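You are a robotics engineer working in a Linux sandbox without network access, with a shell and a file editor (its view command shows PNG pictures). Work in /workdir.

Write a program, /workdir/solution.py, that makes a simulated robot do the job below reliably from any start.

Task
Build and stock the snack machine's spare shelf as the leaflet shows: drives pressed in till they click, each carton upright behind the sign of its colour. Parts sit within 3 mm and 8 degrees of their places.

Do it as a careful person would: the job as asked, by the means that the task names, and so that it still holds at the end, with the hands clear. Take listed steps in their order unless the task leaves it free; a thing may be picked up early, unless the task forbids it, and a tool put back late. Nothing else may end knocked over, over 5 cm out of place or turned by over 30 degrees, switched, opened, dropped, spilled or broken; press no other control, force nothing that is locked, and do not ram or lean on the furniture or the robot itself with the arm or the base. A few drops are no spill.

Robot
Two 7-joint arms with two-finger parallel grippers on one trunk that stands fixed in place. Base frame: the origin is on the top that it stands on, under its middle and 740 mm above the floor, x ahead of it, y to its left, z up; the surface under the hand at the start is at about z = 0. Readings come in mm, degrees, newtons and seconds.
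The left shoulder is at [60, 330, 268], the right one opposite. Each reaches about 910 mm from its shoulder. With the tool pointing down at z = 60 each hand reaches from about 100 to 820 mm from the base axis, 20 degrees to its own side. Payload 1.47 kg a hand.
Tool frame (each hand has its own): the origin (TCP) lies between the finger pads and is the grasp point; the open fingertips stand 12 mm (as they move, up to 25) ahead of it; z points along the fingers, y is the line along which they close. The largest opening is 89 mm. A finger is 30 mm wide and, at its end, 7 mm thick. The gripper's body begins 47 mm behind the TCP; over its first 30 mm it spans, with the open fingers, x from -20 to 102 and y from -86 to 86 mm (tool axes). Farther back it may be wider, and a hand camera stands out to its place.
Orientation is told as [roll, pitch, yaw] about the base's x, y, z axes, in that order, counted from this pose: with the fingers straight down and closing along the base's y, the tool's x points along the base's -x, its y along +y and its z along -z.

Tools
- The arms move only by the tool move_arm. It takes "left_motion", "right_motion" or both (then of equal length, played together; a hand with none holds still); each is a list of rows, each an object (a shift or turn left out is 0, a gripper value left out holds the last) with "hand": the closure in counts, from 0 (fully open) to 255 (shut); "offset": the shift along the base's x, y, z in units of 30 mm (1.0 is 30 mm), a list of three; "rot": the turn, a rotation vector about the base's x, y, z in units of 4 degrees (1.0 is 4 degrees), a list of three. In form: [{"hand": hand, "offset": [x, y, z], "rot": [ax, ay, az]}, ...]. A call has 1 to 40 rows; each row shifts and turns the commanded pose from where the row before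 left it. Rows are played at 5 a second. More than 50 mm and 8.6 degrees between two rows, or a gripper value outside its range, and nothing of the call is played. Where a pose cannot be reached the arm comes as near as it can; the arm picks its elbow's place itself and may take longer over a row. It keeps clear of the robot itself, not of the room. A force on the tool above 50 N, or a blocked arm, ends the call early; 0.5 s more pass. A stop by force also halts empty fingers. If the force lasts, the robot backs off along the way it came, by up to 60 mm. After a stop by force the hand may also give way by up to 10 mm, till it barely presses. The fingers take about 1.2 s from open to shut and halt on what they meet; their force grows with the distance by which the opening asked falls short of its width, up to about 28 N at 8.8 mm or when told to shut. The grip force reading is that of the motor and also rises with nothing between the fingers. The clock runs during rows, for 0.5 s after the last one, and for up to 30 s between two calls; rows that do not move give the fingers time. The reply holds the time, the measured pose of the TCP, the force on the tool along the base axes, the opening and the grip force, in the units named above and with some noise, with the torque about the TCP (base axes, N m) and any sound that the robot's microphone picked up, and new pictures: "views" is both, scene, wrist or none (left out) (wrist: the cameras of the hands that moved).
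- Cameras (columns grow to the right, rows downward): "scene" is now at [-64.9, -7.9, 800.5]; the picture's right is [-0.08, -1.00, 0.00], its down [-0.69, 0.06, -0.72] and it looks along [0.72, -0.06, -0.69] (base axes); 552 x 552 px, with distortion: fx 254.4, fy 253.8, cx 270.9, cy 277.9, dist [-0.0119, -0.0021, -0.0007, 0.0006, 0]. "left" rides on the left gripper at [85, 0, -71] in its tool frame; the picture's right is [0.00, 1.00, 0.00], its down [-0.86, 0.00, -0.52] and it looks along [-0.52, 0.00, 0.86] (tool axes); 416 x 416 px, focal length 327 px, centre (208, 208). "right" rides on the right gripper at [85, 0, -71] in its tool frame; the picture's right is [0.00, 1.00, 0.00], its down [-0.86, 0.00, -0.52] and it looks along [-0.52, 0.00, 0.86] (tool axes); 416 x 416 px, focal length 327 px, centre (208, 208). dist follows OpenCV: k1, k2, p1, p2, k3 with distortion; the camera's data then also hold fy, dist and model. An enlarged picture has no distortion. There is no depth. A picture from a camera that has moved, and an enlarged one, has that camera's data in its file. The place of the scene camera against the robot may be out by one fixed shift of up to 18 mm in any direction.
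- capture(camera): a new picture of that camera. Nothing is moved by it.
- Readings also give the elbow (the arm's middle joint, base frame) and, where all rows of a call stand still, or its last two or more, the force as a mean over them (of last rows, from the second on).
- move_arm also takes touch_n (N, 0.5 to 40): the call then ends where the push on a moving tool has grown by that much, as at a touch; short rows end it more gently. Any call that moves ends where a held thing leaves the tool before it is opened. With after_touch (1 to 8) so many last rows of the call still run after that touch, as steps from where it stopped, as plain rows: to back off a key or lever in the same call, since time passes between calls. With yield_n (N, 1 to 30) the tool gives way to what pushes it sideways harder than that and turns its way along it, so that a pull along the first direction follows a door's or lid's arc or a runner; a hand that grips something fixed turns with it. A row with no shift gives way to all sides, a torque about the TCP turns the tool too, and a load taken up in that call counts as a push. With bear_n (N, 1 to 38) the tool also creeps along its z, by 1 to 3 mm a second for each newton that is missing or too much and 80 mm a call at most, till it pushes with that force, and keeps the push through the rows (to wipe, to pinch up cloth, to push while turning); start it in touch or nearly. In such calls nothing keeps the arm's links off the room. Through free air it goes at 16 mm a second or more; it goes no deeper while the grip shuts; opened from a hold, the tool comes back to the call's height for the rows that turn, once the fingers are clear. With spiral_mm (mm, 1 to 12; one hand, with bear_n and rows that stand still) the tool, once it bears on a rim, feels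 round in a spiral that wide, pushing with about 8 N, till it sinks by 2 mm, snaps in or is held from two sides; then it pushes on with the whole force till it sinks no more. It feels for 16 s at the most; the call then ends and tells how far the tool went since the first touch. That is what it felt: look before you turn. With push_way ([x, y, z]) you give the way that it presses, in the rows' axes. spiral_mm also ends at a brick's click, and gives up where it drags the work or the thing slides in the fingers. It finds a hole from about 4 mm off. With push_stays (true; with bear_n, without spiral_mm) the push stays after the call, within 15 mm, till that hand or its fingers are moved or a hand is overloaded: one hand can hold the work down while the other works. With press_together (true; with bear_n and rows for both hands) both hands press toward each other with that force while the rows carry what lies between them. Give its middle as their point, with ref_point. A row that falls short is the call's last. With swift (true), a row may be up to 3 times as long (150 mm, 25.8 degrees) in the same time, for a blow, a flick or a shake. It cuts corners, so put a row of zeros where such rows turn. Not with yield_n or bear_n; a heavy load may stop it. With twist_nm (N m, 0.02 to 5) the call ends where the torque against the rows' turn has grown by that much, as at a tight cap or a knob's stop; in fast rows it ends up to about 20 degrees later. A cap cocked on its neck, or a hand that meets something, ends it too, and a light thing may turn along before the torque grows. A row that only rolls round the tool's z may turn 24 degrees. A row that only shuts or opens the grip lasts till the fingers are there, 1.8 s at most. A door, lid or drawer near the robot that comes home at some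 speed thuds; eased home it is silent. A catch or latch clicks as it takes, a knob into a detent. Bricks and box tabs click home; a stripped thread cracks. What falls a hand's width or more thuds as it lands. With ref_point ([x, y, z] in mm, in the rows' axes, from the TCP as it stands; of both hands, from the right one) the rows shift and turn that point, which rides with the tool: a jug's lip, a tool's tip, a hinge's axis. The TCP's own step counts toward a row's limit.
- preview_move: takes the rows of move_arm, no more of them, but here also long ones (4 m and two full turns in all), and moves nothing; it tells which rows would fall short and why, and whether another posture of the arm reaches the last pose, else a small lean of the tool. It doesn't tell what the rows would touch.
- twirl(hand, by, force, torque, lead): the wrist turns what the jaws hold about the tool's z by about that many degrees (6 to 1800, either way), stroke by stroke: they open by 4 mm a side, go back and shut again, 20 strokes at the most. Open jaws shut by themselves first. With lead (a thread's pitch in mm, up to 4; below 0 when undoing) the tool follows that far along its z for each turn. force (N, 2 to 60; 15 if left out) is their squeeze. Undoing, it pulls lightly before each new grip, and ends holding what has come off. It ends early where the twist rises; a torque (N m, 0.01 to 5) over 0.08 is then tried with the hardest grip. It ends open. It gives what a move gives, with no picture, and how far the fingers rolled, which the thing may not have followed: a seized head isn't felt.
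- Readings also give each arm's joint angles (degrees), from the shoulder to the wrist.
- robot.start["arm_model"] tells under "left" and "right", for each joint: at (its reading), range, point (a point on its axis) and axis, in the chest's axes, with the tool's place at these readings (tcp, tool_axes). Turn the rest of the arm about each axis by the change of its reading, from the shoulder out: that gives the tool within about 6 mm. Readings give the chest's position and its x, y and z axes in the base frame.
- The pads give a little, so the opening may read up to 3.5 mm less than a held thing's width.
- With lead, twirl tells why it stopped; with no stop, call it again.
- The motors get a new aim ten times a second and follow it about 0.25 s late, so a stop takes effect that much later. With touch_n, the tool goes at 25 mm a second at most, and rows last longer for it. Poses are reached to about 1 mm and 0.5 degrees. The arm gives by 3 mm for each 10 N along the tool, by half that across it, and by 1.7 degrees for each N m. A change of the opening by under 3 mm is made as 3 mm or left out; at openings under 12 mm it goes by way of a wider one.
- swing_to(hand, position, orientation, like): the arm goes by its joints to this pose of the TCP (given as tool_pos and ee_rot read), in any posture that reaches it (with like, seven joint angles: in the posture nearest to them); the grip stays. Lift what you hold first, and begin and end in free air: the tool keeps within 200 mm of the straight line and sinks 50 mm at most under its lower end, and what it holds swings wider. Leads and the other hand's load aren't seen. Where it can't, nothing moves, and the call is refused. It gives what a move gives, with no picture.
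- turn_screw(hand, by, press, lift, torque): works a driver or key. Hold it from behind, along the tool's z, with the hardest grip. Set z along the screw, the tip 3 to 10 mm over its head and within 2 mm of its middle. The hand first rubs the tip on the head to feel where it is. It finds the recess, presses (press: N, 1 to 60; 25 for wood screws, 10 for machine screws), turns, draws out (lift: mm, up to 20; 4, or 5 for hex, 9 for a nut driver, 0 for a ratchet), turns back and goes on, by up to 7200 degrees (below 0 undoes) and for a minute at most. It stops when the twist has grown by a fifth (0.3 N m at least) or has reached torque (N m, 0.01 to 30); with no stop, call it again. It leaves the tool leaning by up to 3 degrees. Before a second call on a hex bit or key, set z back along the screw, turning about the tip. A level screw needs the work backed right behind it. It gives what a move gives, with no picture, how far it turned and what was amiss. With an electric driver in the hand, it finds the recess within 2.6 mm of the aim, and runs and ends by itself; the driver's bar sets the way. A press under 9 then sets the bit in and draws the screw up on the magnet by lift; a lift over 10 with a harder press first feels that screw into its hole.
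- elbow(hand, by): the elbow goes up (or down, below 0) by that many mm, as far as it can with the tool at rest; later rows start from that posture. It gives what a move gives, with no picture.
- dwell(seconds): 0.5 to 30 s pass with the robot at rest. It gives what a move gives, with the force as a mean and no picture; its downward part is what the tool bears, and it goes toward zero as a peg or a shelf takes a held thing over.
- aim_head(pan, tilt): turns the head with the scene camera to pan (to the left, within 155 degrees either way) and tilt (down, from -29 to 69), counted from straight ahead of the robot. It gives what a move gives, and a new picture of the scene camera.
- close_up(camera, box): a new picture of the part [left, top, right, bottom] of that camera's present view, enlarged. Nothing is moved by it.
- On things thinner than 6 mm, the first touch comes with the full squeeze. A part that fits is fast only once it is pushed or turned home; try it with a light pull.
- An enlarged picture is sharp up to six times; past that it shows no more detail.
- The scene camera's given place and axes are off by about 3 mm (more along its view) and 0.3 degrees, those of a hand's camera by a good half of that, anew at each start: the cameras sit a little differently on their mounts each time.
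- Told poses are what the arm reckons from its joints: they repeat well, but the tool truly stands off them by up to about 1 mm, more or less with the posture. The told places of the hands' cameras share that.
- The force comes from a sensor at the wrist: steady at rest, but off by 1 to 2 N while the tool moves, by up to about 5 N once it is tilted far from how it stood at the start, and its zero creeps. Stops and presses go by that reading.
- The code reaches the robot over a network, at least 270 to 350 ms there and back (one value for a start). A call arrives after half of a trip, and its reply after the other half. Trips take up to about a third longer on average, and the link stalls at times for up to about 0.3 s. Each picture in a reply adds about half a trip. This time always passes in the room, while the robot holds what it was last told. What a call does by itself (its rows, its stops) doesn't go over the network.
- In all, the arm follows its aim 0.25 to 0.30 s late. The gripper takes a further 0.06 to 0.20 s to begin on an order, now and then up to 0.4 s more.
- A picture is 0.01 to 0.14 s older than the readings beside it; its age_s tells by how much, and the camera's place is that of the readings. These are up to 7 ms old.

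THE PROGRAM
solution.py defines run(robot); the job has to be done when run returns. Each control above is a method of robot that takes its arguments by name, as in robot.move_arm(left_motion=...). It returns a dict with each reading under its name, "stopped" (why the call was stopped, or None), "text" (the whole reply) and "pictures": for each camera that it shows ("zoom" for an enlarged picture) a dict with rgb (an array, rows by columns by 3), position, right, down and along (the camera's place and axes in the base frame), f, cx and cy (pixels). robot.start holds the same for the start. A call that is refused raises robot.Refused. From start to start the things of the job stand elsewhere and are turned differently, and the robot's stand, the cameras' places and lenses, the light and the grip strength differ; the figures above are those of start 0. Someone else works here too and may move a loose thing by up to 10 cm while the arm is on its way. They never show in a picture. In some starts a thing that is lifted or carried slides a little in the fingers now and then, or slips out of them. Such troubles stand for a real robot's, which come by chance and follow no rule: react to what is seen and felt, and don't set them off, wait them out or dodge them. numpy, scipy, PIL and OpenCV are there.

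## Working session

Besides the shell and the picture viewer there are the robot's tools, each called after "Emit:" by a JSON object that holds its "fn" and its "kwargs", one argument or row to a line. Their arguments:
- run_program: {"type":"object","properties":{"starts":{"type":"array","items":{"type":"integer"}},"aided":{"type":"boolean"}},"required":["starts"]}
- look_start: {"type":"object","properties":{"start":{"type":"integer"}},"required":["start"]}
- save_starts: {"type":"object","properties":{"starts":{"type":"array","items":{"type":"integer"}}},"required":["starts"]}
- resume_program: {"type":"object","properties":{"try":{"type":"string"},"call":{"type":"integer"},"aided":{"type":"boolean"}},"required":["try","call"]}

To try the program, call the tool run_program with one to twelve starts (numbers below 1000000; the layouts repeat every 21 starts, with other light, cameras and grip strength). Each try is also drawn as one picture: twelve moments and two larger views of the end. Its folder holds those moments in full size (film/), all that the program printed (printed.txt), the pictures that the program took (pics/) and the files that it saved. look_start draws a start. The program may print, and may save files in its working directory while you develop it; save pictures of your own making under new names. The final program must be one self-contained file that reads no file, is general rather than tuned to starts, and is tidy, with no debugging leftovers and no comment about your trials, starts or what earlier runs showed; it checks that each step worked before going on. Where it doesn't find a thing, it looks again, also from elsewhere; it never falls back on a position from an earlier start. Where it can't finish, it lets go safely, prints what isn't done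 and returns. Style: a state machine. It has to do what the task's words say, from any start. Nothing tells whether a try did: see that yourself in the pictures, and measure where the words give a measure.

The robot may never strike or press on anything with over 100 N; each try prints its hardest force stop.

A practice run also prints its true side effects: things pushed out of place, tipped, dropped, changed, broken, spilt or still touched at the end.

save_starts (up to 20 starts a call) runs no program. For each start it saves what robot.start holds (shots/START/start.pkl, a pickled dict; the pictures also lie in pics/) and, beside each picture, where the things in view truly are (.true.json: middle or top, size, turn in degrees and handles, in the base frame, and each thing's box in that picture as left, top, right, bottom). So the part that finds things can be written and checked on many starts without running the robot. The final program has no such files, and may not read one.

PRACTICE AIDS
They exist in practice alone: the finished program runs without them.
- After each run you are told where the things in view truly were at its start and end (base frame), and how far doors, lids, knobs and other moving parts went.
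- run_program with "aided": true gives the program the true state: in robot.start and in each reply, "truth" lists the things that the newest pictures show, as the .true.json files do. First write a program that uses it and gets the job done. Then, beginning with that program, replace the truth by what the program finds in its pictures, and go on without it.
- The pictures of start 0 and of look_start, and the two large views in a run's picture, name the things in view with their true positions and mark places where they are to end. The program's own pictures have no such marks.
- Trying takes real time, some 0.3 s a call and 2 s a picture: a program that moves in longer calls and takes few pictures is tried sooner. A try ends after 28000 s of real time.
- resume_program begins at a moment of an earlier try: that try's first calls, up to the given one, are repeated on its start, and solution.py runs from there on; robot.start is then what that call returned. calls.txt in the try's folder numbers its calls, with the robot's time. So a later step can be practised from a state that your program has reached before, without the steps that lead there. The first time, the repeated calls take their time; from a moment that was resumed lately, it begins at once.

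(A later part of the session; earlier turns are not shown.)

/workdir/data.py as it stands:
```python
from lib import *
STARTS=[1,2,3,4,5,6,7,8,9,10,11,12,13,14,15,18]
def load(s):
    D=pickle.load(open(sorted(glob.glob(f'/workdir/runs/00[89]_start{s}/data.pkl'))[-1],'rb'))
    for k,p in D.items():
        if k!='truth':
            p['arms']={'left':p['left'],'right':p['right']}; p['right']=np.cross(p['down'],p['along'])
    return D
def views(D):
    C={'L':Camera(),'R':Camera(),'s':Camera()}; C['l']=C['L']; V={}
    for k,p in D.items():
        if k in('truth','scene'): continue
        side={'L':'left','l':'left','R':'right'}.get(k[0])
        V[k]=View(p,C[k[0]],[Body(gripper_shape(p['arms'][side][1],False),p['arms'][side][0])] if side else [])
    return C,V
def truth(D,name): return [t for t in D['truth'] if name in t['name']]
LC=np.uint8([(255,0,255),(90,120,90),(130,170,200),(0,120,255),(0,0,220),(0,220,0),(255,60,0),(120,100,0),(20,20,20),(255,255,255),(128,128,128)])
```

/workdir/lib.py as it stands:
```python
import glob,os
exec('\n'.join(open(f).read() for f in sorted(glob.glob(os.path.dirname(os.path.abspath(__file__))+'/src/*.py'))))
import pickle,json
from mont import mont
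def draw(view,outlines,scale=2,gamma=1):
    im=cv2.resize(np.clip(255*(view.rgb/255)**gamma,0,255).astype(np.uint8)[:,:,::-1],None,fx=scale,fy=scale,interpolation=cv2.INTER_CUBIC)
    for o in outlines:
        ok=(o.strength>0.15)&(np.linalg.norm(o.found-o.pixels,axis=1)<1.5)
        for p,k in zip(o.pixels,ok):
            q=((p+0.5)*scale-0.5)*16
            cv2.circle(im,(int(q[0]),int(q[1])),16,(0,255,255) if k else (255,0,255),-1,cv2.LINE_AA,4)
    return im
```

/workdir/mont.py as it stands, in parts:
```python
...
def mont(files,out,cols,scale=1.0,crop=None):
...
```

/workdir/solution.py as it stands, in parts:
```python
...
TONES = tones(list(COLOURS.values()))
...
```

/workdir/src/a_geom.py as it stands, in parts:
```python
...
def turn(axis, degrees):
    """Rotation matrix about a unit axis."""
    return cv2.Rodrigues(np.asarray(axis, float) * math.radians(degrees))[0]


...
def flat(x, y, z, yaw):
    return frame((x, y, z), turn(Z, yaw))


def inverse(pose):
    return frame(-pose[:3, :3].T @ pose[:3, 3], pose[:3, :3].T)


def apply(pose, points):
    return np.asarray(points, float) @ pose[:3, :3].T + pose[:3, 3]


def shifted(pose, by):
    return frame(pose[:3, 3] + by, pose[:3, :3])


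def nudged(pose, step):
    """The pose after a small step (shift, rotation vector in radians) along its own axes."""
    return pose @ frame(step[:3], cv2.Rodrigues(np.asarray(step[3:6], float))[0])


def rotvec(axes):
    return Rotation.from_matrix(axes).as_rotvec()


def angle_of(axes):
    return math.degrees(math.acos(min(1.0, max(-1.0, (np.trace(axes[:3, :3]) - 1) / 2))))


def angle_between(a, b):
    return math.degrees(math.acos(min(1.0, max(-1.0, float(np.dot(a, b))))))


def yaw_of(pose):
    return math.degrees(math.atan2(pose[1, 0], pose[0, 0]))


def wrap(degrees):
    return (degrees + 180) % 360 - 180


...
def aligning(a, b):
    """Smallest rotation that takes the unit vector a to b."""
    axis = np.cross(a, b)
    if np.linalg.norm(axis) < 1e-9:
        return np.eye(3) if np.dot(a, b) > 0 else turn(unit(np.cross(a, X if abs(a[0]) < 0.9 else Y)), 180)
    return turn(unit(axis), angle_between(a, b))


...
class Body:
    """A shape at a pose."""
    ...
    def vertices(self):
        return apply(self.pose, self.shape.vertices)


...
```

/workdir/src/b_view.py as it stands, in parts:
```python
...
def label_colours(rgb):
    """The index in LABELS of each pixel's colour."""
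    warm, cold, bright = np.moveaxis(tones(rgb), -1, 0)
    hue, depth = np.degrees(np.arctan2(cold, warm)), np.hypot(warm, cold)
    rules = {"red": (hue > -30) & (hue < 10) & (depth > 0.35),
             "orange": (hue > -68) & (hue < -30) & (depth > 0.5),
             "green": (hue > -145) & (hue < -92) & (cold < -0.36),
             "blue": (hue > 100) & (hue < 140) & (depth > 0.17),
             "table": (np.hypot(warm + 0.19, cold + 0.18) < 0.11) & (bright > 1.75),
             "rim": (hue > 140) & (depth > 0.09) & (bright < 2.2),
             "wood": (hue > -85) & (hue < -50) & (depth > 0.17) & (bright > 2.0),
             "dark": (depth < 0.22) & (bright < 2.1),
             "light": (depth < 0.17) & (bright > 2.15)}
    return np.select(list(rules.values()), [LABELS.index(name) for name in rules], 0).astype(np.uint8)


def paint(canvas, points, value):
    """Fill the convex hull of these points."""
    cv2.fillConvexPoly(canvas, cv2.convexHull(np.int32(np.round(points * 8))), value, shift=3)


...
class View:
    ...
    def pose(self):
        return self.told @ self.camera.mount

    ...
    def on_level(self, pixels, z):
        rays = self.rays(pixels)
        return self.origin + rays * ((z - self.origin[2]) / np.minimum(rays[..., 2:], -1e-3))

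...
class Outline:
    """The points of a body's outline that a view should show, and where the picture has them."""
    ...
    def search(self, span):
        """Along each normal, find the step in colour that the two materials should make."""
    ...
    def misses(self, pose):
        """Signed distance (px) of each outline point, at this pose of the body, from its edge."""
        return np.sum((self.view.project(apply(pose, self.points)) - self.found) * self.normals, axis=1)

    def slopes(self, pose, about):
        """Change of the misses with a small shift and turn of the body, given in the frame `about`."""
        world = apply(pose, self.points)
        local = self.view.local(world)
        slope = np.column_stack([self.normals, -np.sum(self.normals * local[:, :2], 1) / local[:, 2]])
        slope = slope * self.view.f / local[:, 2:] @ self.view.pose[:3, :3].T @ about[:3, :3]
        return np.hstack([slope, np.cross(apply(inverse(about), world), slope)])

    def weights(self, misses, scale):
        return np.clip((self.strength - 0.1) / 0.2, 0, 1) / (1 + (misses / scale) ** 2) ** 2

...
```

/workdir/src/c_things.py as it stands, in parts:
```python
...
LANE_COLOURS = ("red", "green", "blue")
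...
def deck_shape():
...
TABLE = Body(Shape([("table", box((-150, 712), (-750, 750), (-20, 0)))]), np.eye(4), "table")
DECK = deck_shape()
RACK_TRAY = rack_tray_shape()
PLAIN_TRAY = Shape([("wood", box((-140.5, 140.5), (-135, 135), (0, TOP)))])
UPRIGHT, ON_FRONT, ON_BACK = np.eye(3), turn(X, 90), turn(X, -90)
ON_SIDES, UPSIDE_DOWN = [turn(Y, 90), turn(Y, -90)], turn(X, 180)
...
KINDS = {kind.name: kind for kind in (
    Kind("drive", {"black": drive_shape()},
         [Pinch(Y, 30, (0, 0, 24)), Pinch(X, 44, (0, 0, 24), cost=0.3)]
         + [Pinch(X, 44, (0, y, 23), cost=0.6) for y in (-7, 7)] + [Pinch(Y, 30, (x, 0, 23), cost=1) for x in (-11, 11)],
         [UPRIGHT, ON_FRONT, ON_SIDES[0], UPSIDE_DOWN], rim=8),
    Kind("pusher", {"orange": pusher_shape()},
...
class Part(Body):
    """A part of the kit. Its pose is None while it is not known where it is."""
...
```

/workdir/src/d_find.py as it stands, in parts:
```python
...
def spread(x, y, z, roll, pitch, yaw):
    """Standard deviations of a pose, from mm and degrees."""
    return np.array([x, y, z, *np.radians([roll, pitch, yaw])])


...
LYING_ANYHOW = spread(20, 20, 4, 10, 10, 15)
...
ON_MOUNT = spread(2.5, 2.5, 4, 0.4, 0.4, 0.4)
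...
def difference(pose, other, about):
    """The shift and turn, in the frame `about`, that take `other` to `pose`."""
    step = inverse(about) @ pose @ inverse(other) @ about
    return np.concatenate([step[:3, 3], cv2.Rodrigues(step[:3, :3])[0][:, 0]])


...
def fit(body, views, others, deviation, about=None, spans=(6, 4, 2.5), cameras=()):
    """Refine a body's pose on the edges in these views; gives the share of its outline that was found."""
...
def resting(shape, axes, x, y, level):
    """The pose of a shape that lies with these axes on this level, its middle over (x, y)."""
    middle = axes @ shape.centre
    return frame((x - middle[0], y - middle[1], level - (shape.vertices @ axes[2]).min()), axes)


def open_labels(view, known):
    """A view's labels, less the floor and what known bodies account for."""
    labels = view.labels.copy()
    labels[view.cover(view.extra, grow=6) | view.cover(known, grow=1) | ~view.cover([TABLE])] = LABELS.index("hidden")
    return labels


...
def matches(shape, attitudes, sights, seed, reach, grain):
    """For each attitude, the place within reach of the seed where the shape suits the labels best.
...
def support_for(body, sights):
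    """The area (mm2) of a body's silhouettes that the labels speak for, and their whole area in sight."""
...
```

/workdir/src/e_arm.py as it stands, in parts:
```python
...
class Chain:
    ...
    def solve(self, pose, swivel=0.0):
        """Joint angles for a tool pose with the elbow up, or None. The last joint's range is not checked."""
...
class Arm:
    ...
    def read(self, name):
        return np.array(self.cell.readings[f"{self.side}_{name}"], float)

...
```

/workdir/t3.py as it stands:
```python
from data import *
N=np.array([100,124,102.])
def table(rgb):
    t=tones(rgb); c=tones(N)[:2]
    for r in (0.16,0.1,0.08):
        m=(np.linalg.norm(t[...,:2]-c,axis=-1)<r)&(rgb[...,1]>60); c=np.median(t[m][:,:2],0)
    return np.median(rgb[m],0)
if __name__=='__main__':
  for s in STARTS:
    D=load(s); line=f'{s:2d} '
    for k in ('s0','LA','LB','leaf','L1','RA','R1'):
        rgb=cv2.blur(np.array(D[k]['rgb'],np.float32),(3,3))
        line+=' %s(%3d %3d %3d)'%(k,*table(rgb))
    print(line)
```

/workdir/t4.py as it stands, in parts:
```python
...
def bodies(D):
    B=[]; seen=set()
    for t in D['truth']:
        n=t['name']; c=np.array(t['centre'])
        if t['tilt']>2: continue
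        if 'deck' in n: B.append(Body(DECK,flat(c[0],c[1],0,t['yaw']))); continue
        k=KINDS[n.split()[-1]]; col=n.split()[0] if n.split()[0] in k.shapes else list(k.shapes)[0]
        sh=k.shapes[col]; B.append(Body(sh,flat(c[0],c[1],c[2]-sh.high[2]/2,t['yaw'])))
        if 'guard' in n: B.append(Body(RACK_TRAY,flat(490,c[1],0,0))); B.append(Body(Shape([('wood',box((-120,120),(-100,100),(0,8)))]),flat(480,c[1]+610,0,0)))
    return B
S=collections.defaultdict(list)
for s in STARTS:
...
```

View /workdir/v/a.png

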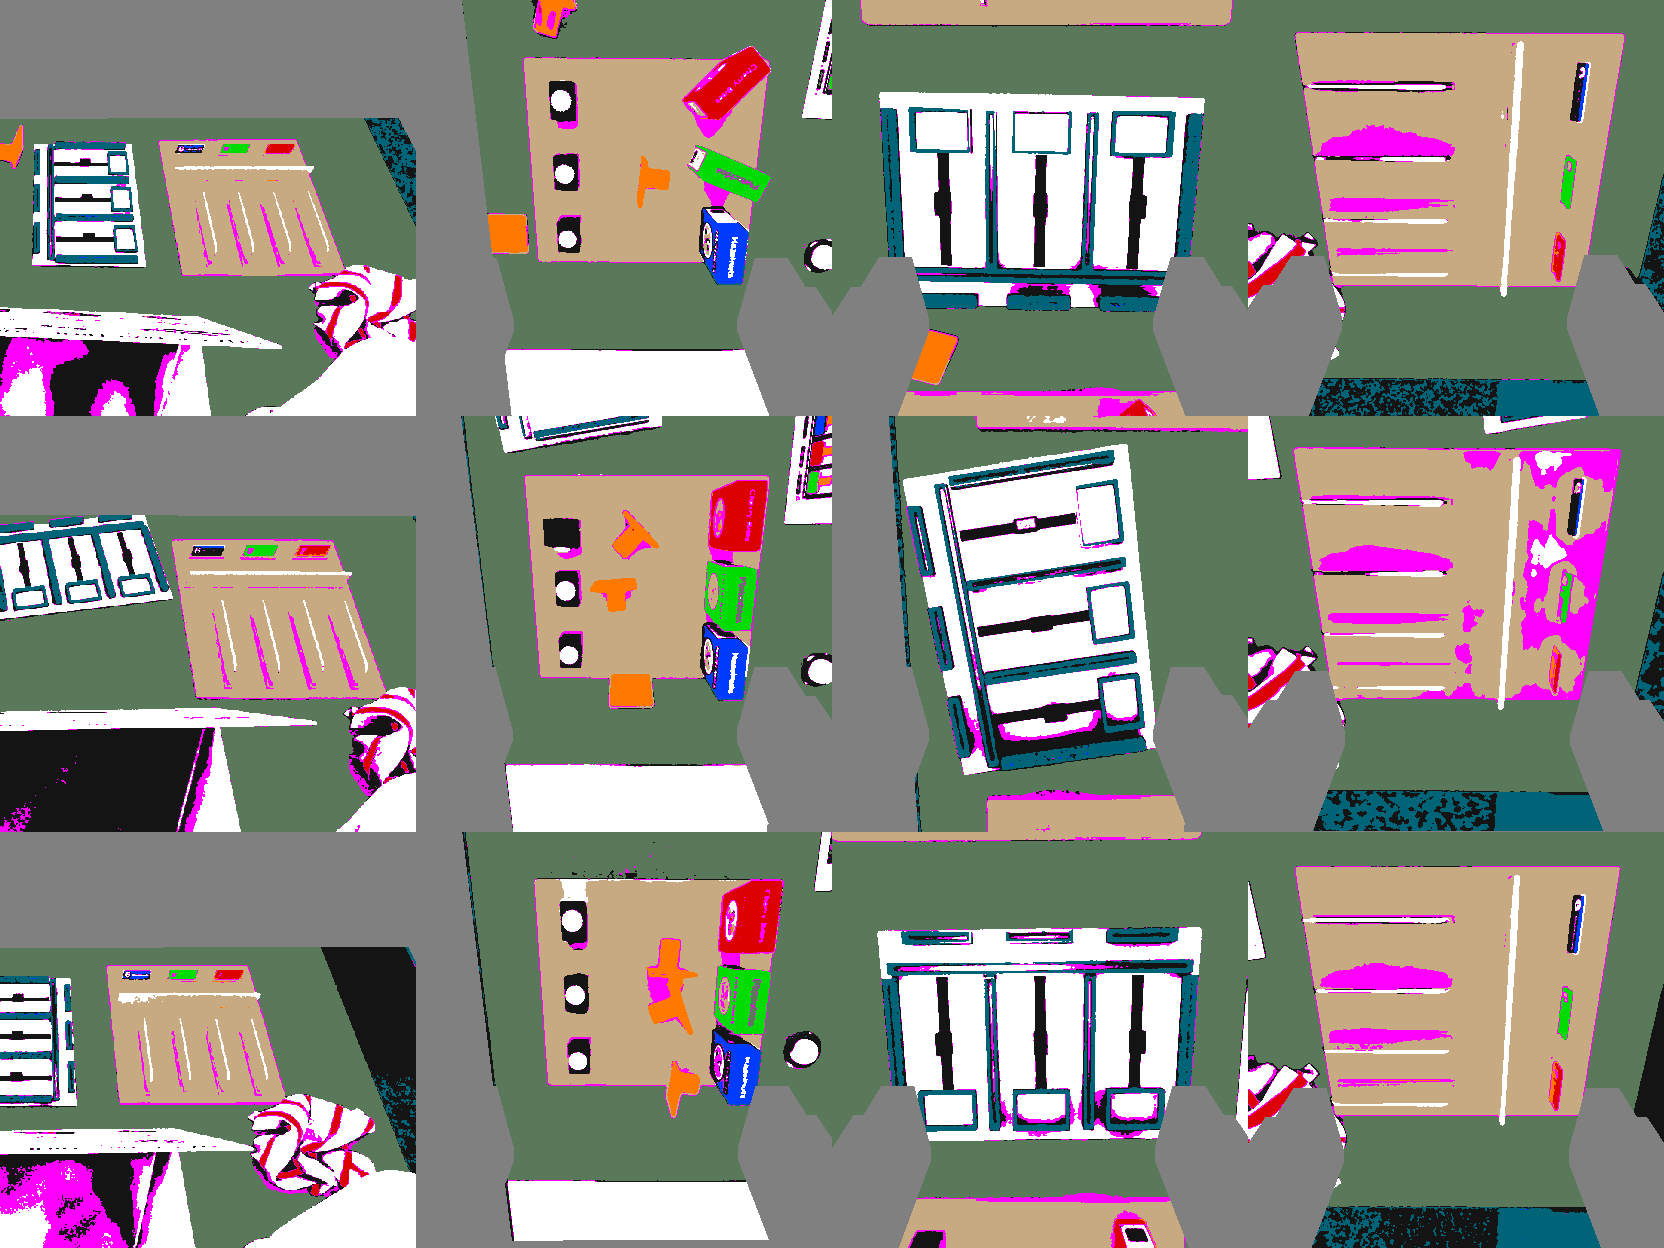

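```bash
cd /workdir && python - <<'E'
s=open('src/b_view.py').read()
s=s.replace('''"wood": (hue > -85) & (hue < -50) & (depth > 0.17) & (bright > 2.0),''','''"wood": (hue > np.where(bright > 2.3, -115, -85)) & (hue < -50) & (depth > 0.17) & (bright > 1.95),''')
open('src/b_view.py','w').write(s)
E
cat > t6.py <<'E'
from data import *
import time
def yaws(a,b,step): return [turn(Z,y) for y in np.arange(a,b,step)]
def survey(D,verbose=True):
    C,V=views(D); t0=time.time()
    S=[(V[k],open_labels(V[k],[])) for k in ('s0','s1')]
    m=matches(DECK,yaws(0,360,4),S,(500,0,-0+4),(170,330),4)
    deck=Body(DECK,m[0][1],'deck'); t1=time.time()
    opp=[x for x in m if abs(wrap(yaw_of(x[1])-yaw_of(m[0][1])))>30][0]
    td=truth(D,'deck')[0]
    e0=deck.pose[:2,3]-td['centre'][:2]
    # refine in first wrist view
    m2=matches(DECK,[turn(Z,yaw_of(deck.pose)+f+d) for f in (0,180) for d in np.arange(-6,7,1.5)],[(V['L1'],open_labels(V['L1'],[]))],(*deck.pose[:2,3],4),40,2)
    opp2=[x for x in m2 if abs(wrap(yaw_of(x[1])-yaw_of(m2[0][1])))>30][0]
    deck.pose=m2[0][1]
    a=fit(deck,[V[k] for k in ('L0','L1','L2')],[TABLE],LYING_FLAT,cameras=[(C['L'],ON_MOUNT)],spans=(6,4,2.5,2))
    dl=deck.pose.copy()
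    b=fit(deck,[V[k] for k in ('R0','R1','R2')],[TABLE],LYING_FLAT,cameras=[(C['R'],ON_MOUNT)],spans=(6,4,2.5,2))
    dd=deck.pose[:2,3]-dl[:2,3]
    c=fit(deck,[V[k] for k in ('L0','L1','L2','R0','R1','R2')],[TABLE],LYING_FLAT,cameras=[(C['L'],ON_MOUNT),(C['R'],ON_MOUNT)],spans=(2,))
    if verbose: print('%.2f %.2f'%(opp[0]/m[0][0],opp2[0]/m2[0][0]),'coarse',e0.round(),'fine',(deck.pose[:2,3]-td['centre'][:2]).round(1),round(wrap(yaw_of(deck.pose)-td['yaw']),1),'R-L',dd.round(2),'agree %.2f %.2f'%(a,b),
      *[ (np.r_[C[k].mount[:3,3],np.degrees(rotvec(C[k].mount[:3,:3]))]).round(1) for k in 'LR'],'t %.1f %.1f'%(t1-t0,time.time()-t1))
    return C,V,deck
if __name__=='__main__':
    np.set_printoptions(suppress=True)
    out={}
    for s in STARTS:
        print(s,end=' '); C,V,deck=survey(load(s)); out[s]=({k:C[k].mount for k in 'LR'},deck.pose)
    pickle.dump(out,open('cal.pkl','wb'))
E
python t6.py
```

```text
1 0.74 0.75 coarse [ 2. -7.] fine [ 1.2 -0. ] -0.3 R-L [1.14 1.53] agree 0.89 0.95 [-1.2  0.1 -2.1  0.1 -0.1 -0. ] [ 0.4 -0.3 -4.1  0.1  0.1 -0. ] t 0.5 1.1
2 0.63 0.72 coarse [ 5. -8.] fine [0.4 0.2] -0.1 R-L [-0.99  1.78] agree 0.97 0.92 [ 0.2  1.  -1.4 -0.1  0.1  0.1] [-0.9  1.   2.7  0.2 -0.  -0. ] t 0.4 1.0
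3 0.64 0.71 coarse [-7.  7.] fine [-1.4 -1.2] 0.3 R-L [ 0.81 -1.58] agree 0.93 0.87 [-1.1  2.1 -1.7 -0.1 -0.   0. ] [-0.7  0.6 -5.3  0.  -0.  -0.1] t 0.4 1.1
4 0.66 0.74 coarse [ 1. -5.] fine [ 1.4 -0.1] 0.2 R-L [0.78 0.66] agree 0.86 0.90 [-1.   0.8 -4.6  0.1 -0.1 -0.1] [-0.6  2.2 -2.4 -0.1 -0.1  0. ] t 0.5 1.4
5 0.73 0.70 coarse [6. 4.] fine [-0.5  0.5] -0.1 R-L [-0.67  0.11] agree 0.94 0.91 [ 0.1  1.1 -2.8  0.1 -0.1 -0.1] [ 0.9 -0.4 -2.7 -0.1  0.   0. ] t 0.4 1.1
6 0.73 0.74 coarse [13.  1.] fine [ 0.4 -0.3] 0.3 R-L [-0.83  0.22] agree 0.92 0.93 [-0.5 -0.6 -1.9  0.  -0.1  0. ] [-0.8  1.2 -3.  -0.   0.1  0. ] t 0.8 1.6
7 0.66 0.69 coarse [  0. -11.] fine [-0.2  0.7] -0.2 R-L [0.4  1.33] agree 0.89 0.87 [-0.   1.6 -0.5 -0.1  0.1 -0. ] [ 0.3  1.8 -1.7 -0.2 -0.   0. ] t 0.4 0.9
8 0.76 0.74 coarse [ 9. 14.] fine [-1.3  0.1] 0.4 R-L [-1.26 -1.75] agree 0.92 0.92 [ 0.4 -1.5  2.   0.1 -0.  -0. ] [ 1.3 -0.5 -1.4  0.1 -0.1  0.2] t 0.4 0.9
9 0.61 0.74 coarse [-1.  9.] fine [-0.9 -0.1] -0.6 R-L [-1.24 -0.83] agree 0.91 0.94 [-0.2 -0.4 -1.1  0.1  0.1 -0.1] [-0.4  1.5 -3.   0.   0.   0.2] t 0.4 0.9
10 0.75 0.70 coarse [ 2. -5.] fine [ 1. -0.] -0.2 R-L [1.03 1.39] agree 0.94 0.94 [-1.   0.3 -0.   0.  -0.1  0.1] [-1.3  0.9 -0.  -0.  -0.2 -0. ] t 0.4 0.9
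11 0.67 0.70 coarse [ 12. -11.] fine [0.5 0.9] -0.2 R-L [-1.68  2.3 ] agree 0.93 0.91 [ 0.9  0.5 -3.7 -0.1  0.1 -0.1] [ 1.4 -0.8 -6.1 -0.  -0.   0.1] t 0.4 0.9
12 0.76 0.73 coarse [  0. -13.] fine [ 0.5 -0.1] -0.3 R-L [0.94 0.23] agree 0.94 0.93 [ 0.3  0.7 -2.6  0.   0.1  0.1] [-1.1 -0.1 -2.   0.1 -0.1  0.1] t 0.4 1.0
13 0.72 0.71 coarse [ 1. -1.] fine [ 0.1 -1. ] -0.6 R-L [ 1.13 -0.02] agree 0.96 0.90 [-2.  -1.3 -5.1 -0.  -0.1  0.2] [-0.2 -0.5  0.4 -0.  -0.1 -0. ] t 0.4 1.1
14 0.71 0.70 coarse [7. 9.] fine [-0.6 -0.1] -0.8 R-L [ 0.59 -0.68] agree 0.94 0.88 [ 0.7  0.1 -4.2  0.2  0.   0.4] [ 0.3  1.8 -1.7 -0.   0.   0.3] t 0.4 1.1
15 0.67 0.70 coarse [11. -3.] fine [0.3 0.2] 0.3 R-L [-0.53  1.67] agree 0.88 0.89 [ 0.3 -0.1 -2.2  0.   0.1 -0.1] [ 0.8  0.7 -1.1 -0.   0.1  0.1] t 0.5 0.9
18 0.62 0.74 coarse [14.  1.] fine [0.  0.8] 0.5 R-L [-1.68 -0.77] agree 0.93 0.94 [ 0.7 -0.4 -3.6  0.   0.1 -0.1] [-1.   0.8 -1.1 -0.   0.   0. ] t 0.4 0.9
```

```bash
cd /workdir && cat > t7.py <<'E'
from data import *
from scipy.optimize import least_squares
np.set_printoptions(suppress=True,precision=2,linewidth=150)
cal=pickle.load(open('cal.pkl','rb')); R={}
for s in STARTS:
    D=load(s); C,V=views(D); C['L'].mount=cal[s][0]['L']; deck=Body(DECK,cal[s][1])
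    vs=[V[k] for k in ('L0','L1','L2','LA','LB','leaf')]
    fit(deck,vs,[TABLE],LYING_FLAT,cameras=[(C['L'],ON_MOUNT)],spans=(2,))
    O=[Outline(v,deck,[TABLE],5).search(2) for v in vs]; m0=C['L'].mount.copy(); f0=vs[0].f
    def res(p,free):
        q=np.zeros(4); q[free]=p[9:]
        C['L'].mount=nudged(m0,np.r_[p[:3],p[3:6]/300]); P=deck.pose@flat(p[6],p[7],q[0],p[8]/2)@np.diag([1+q[2]/100,1+q[2]/100,1,1])
        for v in vs: v.f=f0*(1+q[1]/100)
        return np.concatenate([(o.misses(P)+q[3]*np.where(TONES[o.inner,2]>TONES[o.outer,2],1,-1))[o.strength>0.3] for o in O])
    for free in ([],[0],[1],[2],[3],[0,1,2,3]):
        r=least_squares(res,np.zeros(9+len(free)),args=(free,),loss='cauchy',f_scale=0.3); res(r.x,free)
        R.setdefault(tuple(free),[]).append(np.r_[C['L'].mount[:3,3],r.x[9:],r.cost])
for k,v in R.items(): print(k,np.mean(v,0),np.std(v,0))
E
python t7.py
```

```text
() [  0.28   0.29  -1.99 163.63] [ 1.14  0.94  1.78 18.48]
(0,) [  0.11  -0.59  -0.44  -1.84 144.58] [ 1.21  0.82  1.83  0.69 13.87]
(1,) [  0.06   0.36  -3.1    0.39 162.08] [ 1.31  1.    1.77  0.49 18.27]
(2,) [ -0.31   0.87  -0.81  -0.44 155.47] [ 1.01  1.02  1.79  0.22 18.78]
(3,) [  0.3    0.39  -2.13   0.18 147.56] [ 1.24  1.07  1.81  0.13 22.95]
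(0, 1, 2, 3) [ -0.37  -0.08   0.52  -1.62  -0.16  -0.3    0.2  120.5 ] [ 0.87  0.98  2.77  0.87  0.6   0.42  0.12 16.69]
```

```bash
cd /workdir && cat > t8.py <<'E'
from data import *
np.set_printoptions(suppress=True,precision=2,linewidth=150)
cal=pickle.load(open('cal.pkl','rb'))
sh=DECK; vm=np.concatenate([[m]*len(c) for m,c in zip(sh.materials,sh.corners)])
keys={}; idx=np.zeros((len(vm),3),int); sg=np.ones((len(vm),3))
for i,(m,v) in enumerate(zip(vm,sh.vertices)):
    for a in range(3):
        val=round(abs(v[a]) if a==0 else v[a],1); idx[i,a]=keys.setdefault((str(m),'xyz'[a],float(val)),len(keys))
        if a==0: sg[i,a]=np.sign(v[a])
G=len(keys); H=np.zeros((G,G)); g=np.zeros(G)
for s in STARTS:
    D=load(s); C,V=views(D)
    for c,names in (('L',('L0','L1','L2','LA','LB','leaf')),('R',('R0','R1','R2','RA'))):
        C[c].mount=cal[s][0][c]; deck=Body(DECK,cal[s][1].copy()); vs=[V[k] for k in names]
        fit(deck,vs,[TABLE],spread(20,20,3,.005,.005,10),cameras=[(C[c],ON_MOUNT)],spans=(3,2,2))
        dz=deck.pose[2,3]
        J=[];r=[]
        for v in vs:
            o=Outline(v,deck,[TABLE],5).search(2)
            if len(o.points)<5: continue
            m=o.misses(deck.pose); w=np.sqrt(o.weights(m,0.8))
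            sb=o.slopes(deck.pose,deck.pose); sc=-o.slopes(deck.pose,v.told); Jg=np.zeros((len(m),G)); rows=np.arange(len(m))
            for e,sh_ in ((0,1-o.share),(1,o.share)):
                vi=sh.edges[o.edge][:,e]
                for a in range(3): np.add.at(Jg,(rows,idx[vi,a]),sb[:,a]*sg[vi,a]*sh_)
            bias=np.where(TONES[o.inner,2]>TONES[o.outer,2],1,-1)
            J.append(np.c_[Jg,sb[:,[0,1,5,2]],sc,bias]*w[:,None]); r.append((m-sb[:,2]*dz)*w)
        J=np.vstack(J); r=np.concatenate(r); A=J.T@J/5; b=J.T@r/5
        pri=np.r_[20,20,1,0.5,spread(1.2,1.2,2,.2,.2,.2),0.3]; cur=np.r_[0,0,0,0,difference(C[c].mount,np.eye(4),np.eye(4)),0]
        A[G:,G:]+=np.diag(pri**-2.); b[G:]+=cur/pri**2
        K=A[:G,G:]@np.linalg.inv(A[G:,G:]); H+=A[:G,:G]-K@A[G:,:G]; g+=b[:G]-K@b[G:]
H+=np.eye(G)/2**2; x=-np.linalg.solve(H,g); sd=np.sqrt(np.diag(np.linalg.inv(H)))
print(' | '.join('%s %s %.1f: %+.2f'%(*k,x[i]) for k,i in sorted(keys.items()) if sd[i]<0.8))
E
python t8.py
```

```text
black x 5.0: -0.11 | black x 6.0: -0.04 | black x 79.2: -0.06 | black x 80.2: +0.01 | black x 90.2: -0.19 | black x 91.2: -0.14 | black y -56.0: +0.01 | black y -7.9: -0.07 | black y 12.1: -0.10 | black y 45.0: -0.01 | black z 8.0: -1.48 | black z 8.2: -1.59 | black z 17.6: -1.23 | plate x 137.6: -0.15 | plate y -95.0: +0.10 | plate y 95.0: -0.09 | plate z 4.0: +0.30 | plate z 8.0: -1.84 | rim x 22.6: -0.07 | rim x 25.6: -0.07 | rim x 26.3: -0.41 | rim x 28.8: -0.08 | rim x 38.0: -0.01 | rim x 40.5: -0.13 | rim x 44.7: +0.03 | rim x 47.2: -0.11 | rim x 56.4: -0.01 | rim x 58.9: +0.12 | rim x 59.6: -0.07 | rim x 62.6: +0.02 | rim x 107.8: -0.18 | rim x 110.8: -0.10 | rim x 111.5: -0.45 | rim x 114.0: -0.10 | rim x 123.2: -0.09 | rim x 125.7: -0.23 | rim x 128.2: +0.03 | rim x 129.9: -0.06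 | rim x 132.4: -0.23 | rim y -93.3: +0.13 | rim y -90.8: +0.40 | rim y -85.6: -0.16 | rim y -83.1: +0.10 | rim y -68.2: +0.08 | rim y -65.7: +0.04 | rim y -60.5: -0.05 | rim y -58.0: +0.06 | rim y -55.2: +0.06 | rim y -52.7: +0.16 | rim y 45.6: -0.10 | rim y 48.6: +0.00 | rim y 78.9: -0.16 | rim y 79.9: -0.19 | rim y 81.4: -0.20 | rim y 82.8: -0.15 | rim z 8.0: -1.48 | rim z 14.5: -1.93 | rim z 15.5: -0.92 | rim z 16.0: -1.84 | rim z 16.5: -1.43 | rim z 17.0: -2.00 | rim z 17.5: +0.37 | rim z 18.0: -2.01 | rim z 19.0: -1.95
```

```bash
cd /workdir && cat > t9.py <<'E'
from data import *
from t4b import bodies
np.set_printoptions(suppress=True,precision=2,linewidth=150)
cal=pickle.load(open('cal.pkl','rb'))
for s in STARTS[:12]:
    D=load(s); C,V=views(D); c='L'
    C[c].mount=cal[s][0][c]; deck=Body(DECK,cal[s][1].copy()); vs=[V[k] for k in ('L0','L1','L2','LA','LB','leaf')]
    fit(deck,vs,[TABLE],spread(20,20,5,.005,.005,10),cameras=[(C[c],ON_MOUNT)],spans=(3,2,2))
    B=bodies(D); line='%2d deck dz %.1f '%(s,deck.pose[2,3])
    for b in B:
        if b.name in('carton','pusher','drive'):
            p=b.pose.copy(); a=fit(b,[V['LA'],V['LB']],B+[TABLE],spread(3,3,5,.01,.01,3),spans=(4,3,2))
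            line+=' %s %s'%(b.name[0],(b.pose[:3,3]-p[:3,3]).round(1))
    print(line)
E
python - <<'E'
s=open('/workdir/t4.py').read()
s=s[:s.index('S=collections')].replace("c[2]-sh.high[2]/2,t['yaw'])))","8,t['yaw']),k.name))").replace("if t['tilt']>2: continue","if t['tilt']>2 or (n,tuple(c)) in seen: continue")
open('/workdir/t4b.py','w').write(s)
E
python t9.py
```

```text
 1 deck dz -2.5  p [ 0.3 -2.  -1.3] c [ 0.3 -1.3 -1.8] p [ 0.9 -1.5 -1.3] c [-0.4 -1.8 -3.2] p [ 1.  -0.6 -2.5] c [ 0.1 -1.  -2.6] d [ 0.4 -1.5 -0.5]
 2 deck dz -1.4  p [ 2.3 -1.3 -6.1] c [ 2.2 -1.4  0.3] p [ 1.7 -0.9  1.5] c [ 2.  -1.6 -0.5] c [ 1.4 -1.3 -0.9] d [ 2.  -1.6  2.8]
 3 deck dz -1.9  c [-0.6 -0.2  0.2] p [-1.8  0.4 -0.8] c [-1.8  0.7 -1.6] p [-1.6  0.8 -0. ] c [-0.3  0.4  0.6] d [-1.2  0.4  0.7]
 4 deck dz -1.4  p [1.8 0.3 2.5] c [ 0.9 -1.  -0.5] p [ 1.7 -0.4  1.9] c [ 0.6 -0.3 -1.1] p [ 1.7 -0.3  1.6] c [ 1.2 -0.3 -0. ]
 5 deck dz -1.4  c [ 0.1  0.3 -0.9] p [-0.  -0.1  0.7] c [-0.2 -0.  -2. ] p [ 0.2  0.3 -0.8] c [ 0.3  0.1 -0.8] d [0.5 0.2 0.3]
 6 deck dz -2.3  p [ 0.5  0.6 -3.5] c [-0.9  1.3 -5.9] p [-0.2  1.9 -5. ] c [-1.6 -1.  -5.8] p [ 0.1  0.2 -5.6] c [-0.7  0.1 -4.4] d [ 1.3 -1.  -5.1]
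 7 deck dz -2.3  p [-0.8 -0.4 -1.5] c [-1.3  0.6 -3.7] p [-0.1 -0.4 -3. ] c [-1.4 -1.2 -4.6] p [-0.4  0.2 -3.6] c [-0.7 -0.8 -3.3] d [ 0.1 -0.7 -1.1]
 8 deck dz -1.2  p [-0.1  0.6 -1.4] c [-0.3  1.3 -1.7] p [-0.3  0.9 -0.8] c [-0.6  0.9 -2.1] p [ 0.1  2.6 -1.7] c [-0.1  1.1 -1. ]
 9 deck dz -1.4  p [ 0.5 -0.1 -2.8] c [ 0.4  0.9 -1.1] p [ 0.3  0.9 -0.5] c [-0.5  0.2 -3.1] p [0.2 1.7 0.4] c [ 0.5  0.8 -1.1]
10 deck dz -2.3  p [ 0.3 -1.8 -1. ] c [ 0.1 -1.1 -2.3] p [-0.2 -1.3 -1.3] c [-0.2 -1.5 -2.3] p [-0.3 -1.1 -2.1] c [ 0.1 -1.4 -1.8] d [ 0.2 -1.6 -0.8]
11 deck dz -1.4  p [ 1.5 -1.3  1.9] c [ 1.6 -0.5 -2.5] p [ 1.7 -1.2  2.3] c [ 2. -1. -1.] p [ 2.2 -1.6  2.3] c [ 2.1 -1.3 -0.8]
12 deck dz -1.3  p [ 0.2 -1.3 -0.5] c [-0.9 -0.4 -1.5] p [-0.8 -0.6 -1.1] c [-1.  -0.9 -1.9] c [-0.7 -0.7 -1.2] d [-0.1 -0.9 -0.6]
```

```bash
cd /workdir && ls start0/pics shots/0/pics; head -c 700 shots/0/pics/*scene.true.json; echo; cat start0/pics/000_scene.json | head -c 1500; python - <<'E'
import cv2
im=cv2.imread('start0/pics/000_scene.png'); print(im.shape)
E
```

```text
shots/0/pics:
000_left.json
000_left.png
000_left.true.json
000_right.json
000_right.png
000_right.true.json
000_scene.json
000_scene.png
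000_scene.true.json

start0/pics:
000_left.json
000_left.png
000_right.json
000_right.png
000_scene.json
000_scene.png
{"time_s": 0.0, "things": [{"name": "snack shelf deck", "centre": [459.0, -68.0, 10.0], "size": [275.0, 190.0, 19.0], "yaw": -103.0, "tilt": 0, "foot_top_z": [0.0, 19.0], "box": [230, 310, 311, 363]}, {"name": "lane divider", "centre": [420.0, -465.0, 32.0], "size": [3.0, 130.0, 48.0], "yaw": 90.0, "tilt": 0, "foot_top_z": [8.0, 56.0], "box": [376, 314, 394, 350]}, {"name": "lane divider", "centre": [420.0, -405.0, 32.0], "size": [3.0, 130.0, 48.0], "yaw": 90.0, "tilt": 0, "foot_top_z": [8.0, 56.0], "box": [360, 315, 377, 351]}, {"name": "lane divider", "centre": [420.0, -345.0, 32.0], "size": [3.0, 130.0, 48.0], "yaw": 90.0, "tilt": 0, "foot_top_z": [8.0, 56.0], "box": [345, 316, 359, 352]}
{"position": [-64.9, -7.9, 800.5], "right": [-0.0833, -0.9965, 0.0], "down": [-0.6881, 0.0575, -0.7233], "along": [0.7208, -0.0602, -0.6905], "f": 254.4, "cx": 270.9, "cy": 277.9, "fy": 253.8, "dist": [-0.0119, -0.0021, -0.0007, 0.0006, 0], "model": "radial", "age_s": 0.028}(552, 552, 3)
```

```bash
cd /workdir && cat >> src/d_find.py <<'E'


def blobs(sights, label, height, least):
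    """Where the patches with this label lie, if at this height; the largest first."""
    found = []
    for view, labels in sights:
        mask = cv2.morphologyEx(np.uint8(labels == LABELS.index(label)), cv2.MORPH_OPEN, np.ones((3, 3), np.uint8))
        _, _, stats, centres = cv2.connectedComponentsWithStats(mask)
        for pixels, centre in zip(stats[1:, cv2.CC_STAT_AREA], centres[1:]):
            place = view.on_level(centre, height)
            area = pixels * (view.local(place)[2] / view.f) ** 2
            if least < area < 20000 and np.all((place[:2] > WORKTOP[0]) & (place[:2] < WORKTOP[1])):
                found.append((area, place))
    return [place for _, place in sorted(found, key=lambda blob: -blob[0])]


def level_at(bodies, x, y):
    """Height of the table, tray or deck floor at this place."""
    level = 0.0
    for body in bodies:
        local = apply(inverse(body.pose), (x, y, 0))
        if body.shape.radius > 140 and body.shape.high[2] < 30 and np.all(np.abs(local[:2] - body.shape.centre[:2])
                                                                          < body.shape.high[:2] - body.shape.centre[:2]):
            level = max(level, body.shape.piece_high[0, 2])
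    return level


def settle(part, views, others):
    """Fit a loose part; if it comes out nearly flat on its support, lay it flat. Gives the share of outline found."""
    share = fit(part, views, others, LYING_ANYHOW if len(views) > 1 else spread(20, 20, 1, 4, 4, 15), spans=(7, 5, 3, 2))
    free = part.pose
    axes = min((aligning(free[:3, :3] @ rest[2], Z) for rest in part.kind.rests + [ON_BACK, ON_SIDES[1]]), key=angle_of)
    level = level_at(others, *part.centre[:2])
    if angle_of(axes) < 6 and abs(part.vertices[:, 2].min() - level) < 7:
        part.pose = resting(part.shape, axes @ free[:3, :3], *part.centre[:2], level)
        flat_share = fit(part, views, others, spread(20, 20, 1.5, 0.01, 0.01, 10), spans=(3, 2))
        if flat_share > share - 0.08:
            part.pose = shifted(part.pose, Z * (level - part.vertices[:, 2].min()))
            return flat_share
        part.pose = free
    return share


def locate(part, views, others, seed, reach=36):
    """Find how a part lies near the seed. Gives the evidence for it (mm2), or 0 if it is not there."""
    sights = [(view, open_labels(view, [body for body in others if isinstance(body, Part)])) for view in views]
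    level = level_at(others, *seed[:2])
    turns = [turn(Z, yaw) for yaw in np.arange(0, 180 if part.kind.name in ("carton", "sign", "guard") else 360, 12)]
    attitudes = [spin @ rest for rest in part.kind.rests for spin in turns]
    tried, best = [], (0, None)
    found = matches(part.shape, attitudes, sights, (*seed[:2], level), reach, 2.0)
    for score, pose in found:
        if len(tried) == 4 or score < 0.75 * found[0][0] or score <= 0:
            break
        if any(angle_of(inverse(other) @ pose @ flip) < 30 for other in tried for flip in part.kind.flips):
            continue
        tried.append(pose)
        part.pose = pose
        share = settle(part, views, others)
        score, area = support_for(part, sights)
        if share > 0.5 and score > 0.35 * area and score * (0.5 + share) > best[0]:
            best = score * (0.5 + share), part.pose
    part.pose = best[1]
    return best[0]
E
python - <<'E'
s=open('/workdir/src/c_things.py').read()
s=s.replace('DECK = deck_shape()','WORKTOP = np.array([(200, -680), (725, 680)])  # corners of the area in which things are looked for\nDECK = deck_shape()')
open('/workdir/src/c_things.py','w').write(s)
E
cat > t10.py <<'E'
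from data import *
import time,sys
from t6 import yaws
np.set_printoptions(suppress=True,precision=1,linewidth=150)
cal=pickle.load(open('cal.pkl','rb')); ims=[]
for s in (map(int,sys.argv[1:]) if len(sys.argv)>1 else STARTS):
    D=load(s); C,V=views(D); t0=time.time()
    C['L'].mount=cal[s][0]['L']; deck=Body(DECK,cal[s][1].copy()); vs=[V['LA'],V['LB']]
    fit(deck,[V[k] for k in ('L0','L1','L2','LA','LB','leaf')],[TABLE],spread(20,20,5,.005,.005,10),cameras=[(C['L'],ON_MOUNT)],spans=(3,2,2))
    S=[(V[k],open_labels(V[k],[])) for k in ('s0','s1')]
    m=matches(PLAIN_TRAY,yaws(-20,21,4),S,(480,330,0),(120,250),4); tray=Body(PLAIN_TRAY,m[0][1])
    m=matches(PLAIN_TRAY,[turn(Z,yaw_of(tray.pose)+d) for d in range(-4,5,2)],[(v,open_labels(v,[])) for v in vs],(*tray.pose[:2,3],0),30,3); tray.pose=m[0][1]
    a=fit(tray,vs,[TABLE],spread(20,20,5,.005,.005,10))
    known=[TABLE,deck,tray]; line='%2d tray %s %.1f a%.2f |'%(s,tray.pose[:3,3],yaw_of(tray.pose),a); parts=[]
    for kn,col,lab,h,n in [('carton',c,c,70,1) for c in LANE_COLOURS]+[('pusher','orange','orange',35,3),('drive','black','dark',30,3)]:
        bad=[]
        while n:
            S=[(v,open_labels(v,[b for b in known if b is not TABLE and b is not tray])) for v in vs]
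            seeds=[p for p in blobs(S,lab,h,200) if all(np.linalg.norm(p-b)>20 for b in bad)]
            if not seeds: line+=' MISSING %s'%kn; break
            p=Part(KINDS[kn],col); e=locate(p,vs,known,seeds[0])
            if not e: bad.append(seeds[0]); line+=' x'; continue
            known.append(p); parts.append(p); n-=1
            T=[t for t in truth(D,kn) if np.linalg.norm(t['centre']-p.centre)<20]
            line+=' %s'%kn[0]
            if T:
                t=T[0]; dy=wrap(yaw_of(p.pose)-t['yaw']); dy=dy if kn=='pusher' else wrap(2*dy)/2; tilt=angle_between(p.pose[:3,2],Z)
                line+='(%.0f,%.0f,%.0f)'%(np.linalg.norm(t['centre']-p.centre),dy,tilt-t['tilt'])
    print(line,'t %.1f'%(time.time()-t0))
    ims.append(draw(V['LB'],[Outline(V['LB'],p,known,3).search(3) for p in parts])[:640,120:740])
mont(ims,'v/a.png',4,0.7)
E
python t10.py
```

```text
Traceback (most recent call last):
  File "/workdir/t10.py", line 21, in <module>
    p=Part(KINDS[kn],col); e=locate(p,vs,known,seeds[0])
                             ~~~~~~^^^^^^^^^^^^^^^^^^^^^
  File "<string>", line 788, in locate
  File "<string>", line 723, in support_for
  File "<string>", line 265, in paint
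cv2.error: OpenCV(4.12.0) :-1: error: (-5:Bad argument) in function 'fillConvexPoly'
> Overload resolution failed:
>  - Scalar value for argument 'color' is not numeric
>  - Scalar value for argument 'color' is not numeric
```

```bash
cd /workdir && sed -i 's/np.round(points \* 8))), value, shift=3)/np.round(points * 8))), int(value), shift=3)/' src/b_view.py && python t10.py
```

```text
 1 tray [499.4 333.2   2.8] -0.1 a0.68 | c(3,-0,3) c(1,0,0) c(3,2,0) p(2,0,0) p(2,-0,0) p(1,-0,0) d x d(2,0,0) d t 2.5
 2 tray [501.2 233.7  -0. ] -0.1 a0.75 | c(3,-1,0) c(2,0,0) c(3,1,0) p p(3,-1,0) p(2,-0,0) d d(3,-0,0) d t 2.6
 3 tray [498.1 235.6   0.7] -0.0 a0.74 | c(1,-0,0) c(1,0,0) c(1,1,0) p(2,-0,2) p(2,-0,0) p(2,0,0) d(1,0,0) d d t 2.1
 4 tray [500.  234.6   1. ] -0.0 a0.75 | c(1,-0,0) c(1,-0,0) c(4,1,2) p(2,-0,0) p(2,0,0) p(2,-0,0) d d(0,0,-0) d t 2.0
 5 tray [499.7 235.7  -0.1] -0.0 a0.75 | c(1,-0,0) c(1,0,0) c(1,1,0) p(0,0,0) p(0,-0,0) p(0,0,0) d(1,-0,0) d d t 2.1
 6 tray [490.8 321.8  -2.6] -0.3 a0.76 | c(1,-0,0) c(1,-0,0) c(1,0,0) p(1,0,0) p(1,1,0) p(1,1,0) d(1,-0,0) d x d t 2.4
 7 tray [499.3 334.7  -0.5] -0.0 a0.78 | c(1,-0,0) c(1,1,0) c(1,0,0) p(1,0,0) p(0,-0,0) p(4,-0,2) d d(1,0,0) d t 2.3
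 8 tray [499.6 285.9   0.3] -0.1 a0.71 | c(1,-0,0) c(1,-0,0) c(1,1,0) p(3,-0,0) p(1,0,0) p(1,-0,0) d d(1,0,0) d t 3.2
 9 tray [500.6 235.2   0.7] -0.2 a0.72 | c(1,-0,0) c(1,0,0) c(1,1,0) p(1,0,0) p(1,0,0) p(8,0,0) d(1,-1,0) d d t 2.1
10 tray [499.3 333.7  -1.1] -0.1 a0.73 | c(2,-0,0) c(2,0,0) c(1,1,0) p(2,0,0) p(1,0,0) p(1,-0,0) d(2,-0,0) d x d t 2.6
11 tray [501.  284.1  -0.5] 0.1 a0.78 | c(2,-0,0) c(3,0,0) c(2,-0,0) p(2,1,0) p(2,0,0) p(2,0,0) d(2,0,0) d d t 2.0
12 tray [499.1 334.5  -0.1] -0.0 a0.78 | c(1,0,0) c(1,0,0) c(1,0,0) p(0,0,0) p(1,-0,0) p(1,-0,0) d(1,-0,0) d x d t 3.0
13 tray [498.8 234.5  -0.1] -0.1 a0.74 | c(1,-0,0) c(1,0,0) c(1,0,0) p(1,0,-0) p(1,0,0) p(1,-0,0) d(1,-0,0) d d t 3.4
14 tray [497.  235.1  -0.1] 0.2 a0.75 | c(2,0,0) c(2,0,0) c(2,1,0) p(3,0,0) p(11,0,2) p(1,-0,0) d(1,-0,0) d d t 2.1
15 tray [500.5 433.1  -5.8] 0.1 a0.55 | c(4,-0,0) c(10,2,1) c(7,-0,3) p(2,-0,0) p(10,1,-6) p(8,-1,2) d d(5,0,2) d t 2.0
18 tray [495.8 206.3  -2.2] -1.7 a0.74 | c(1,0,0) c(2,1,0) c(1,1,0) p(3,1,-0) p(2,0,0) p(2,-0,0) d d d t 2.1
```

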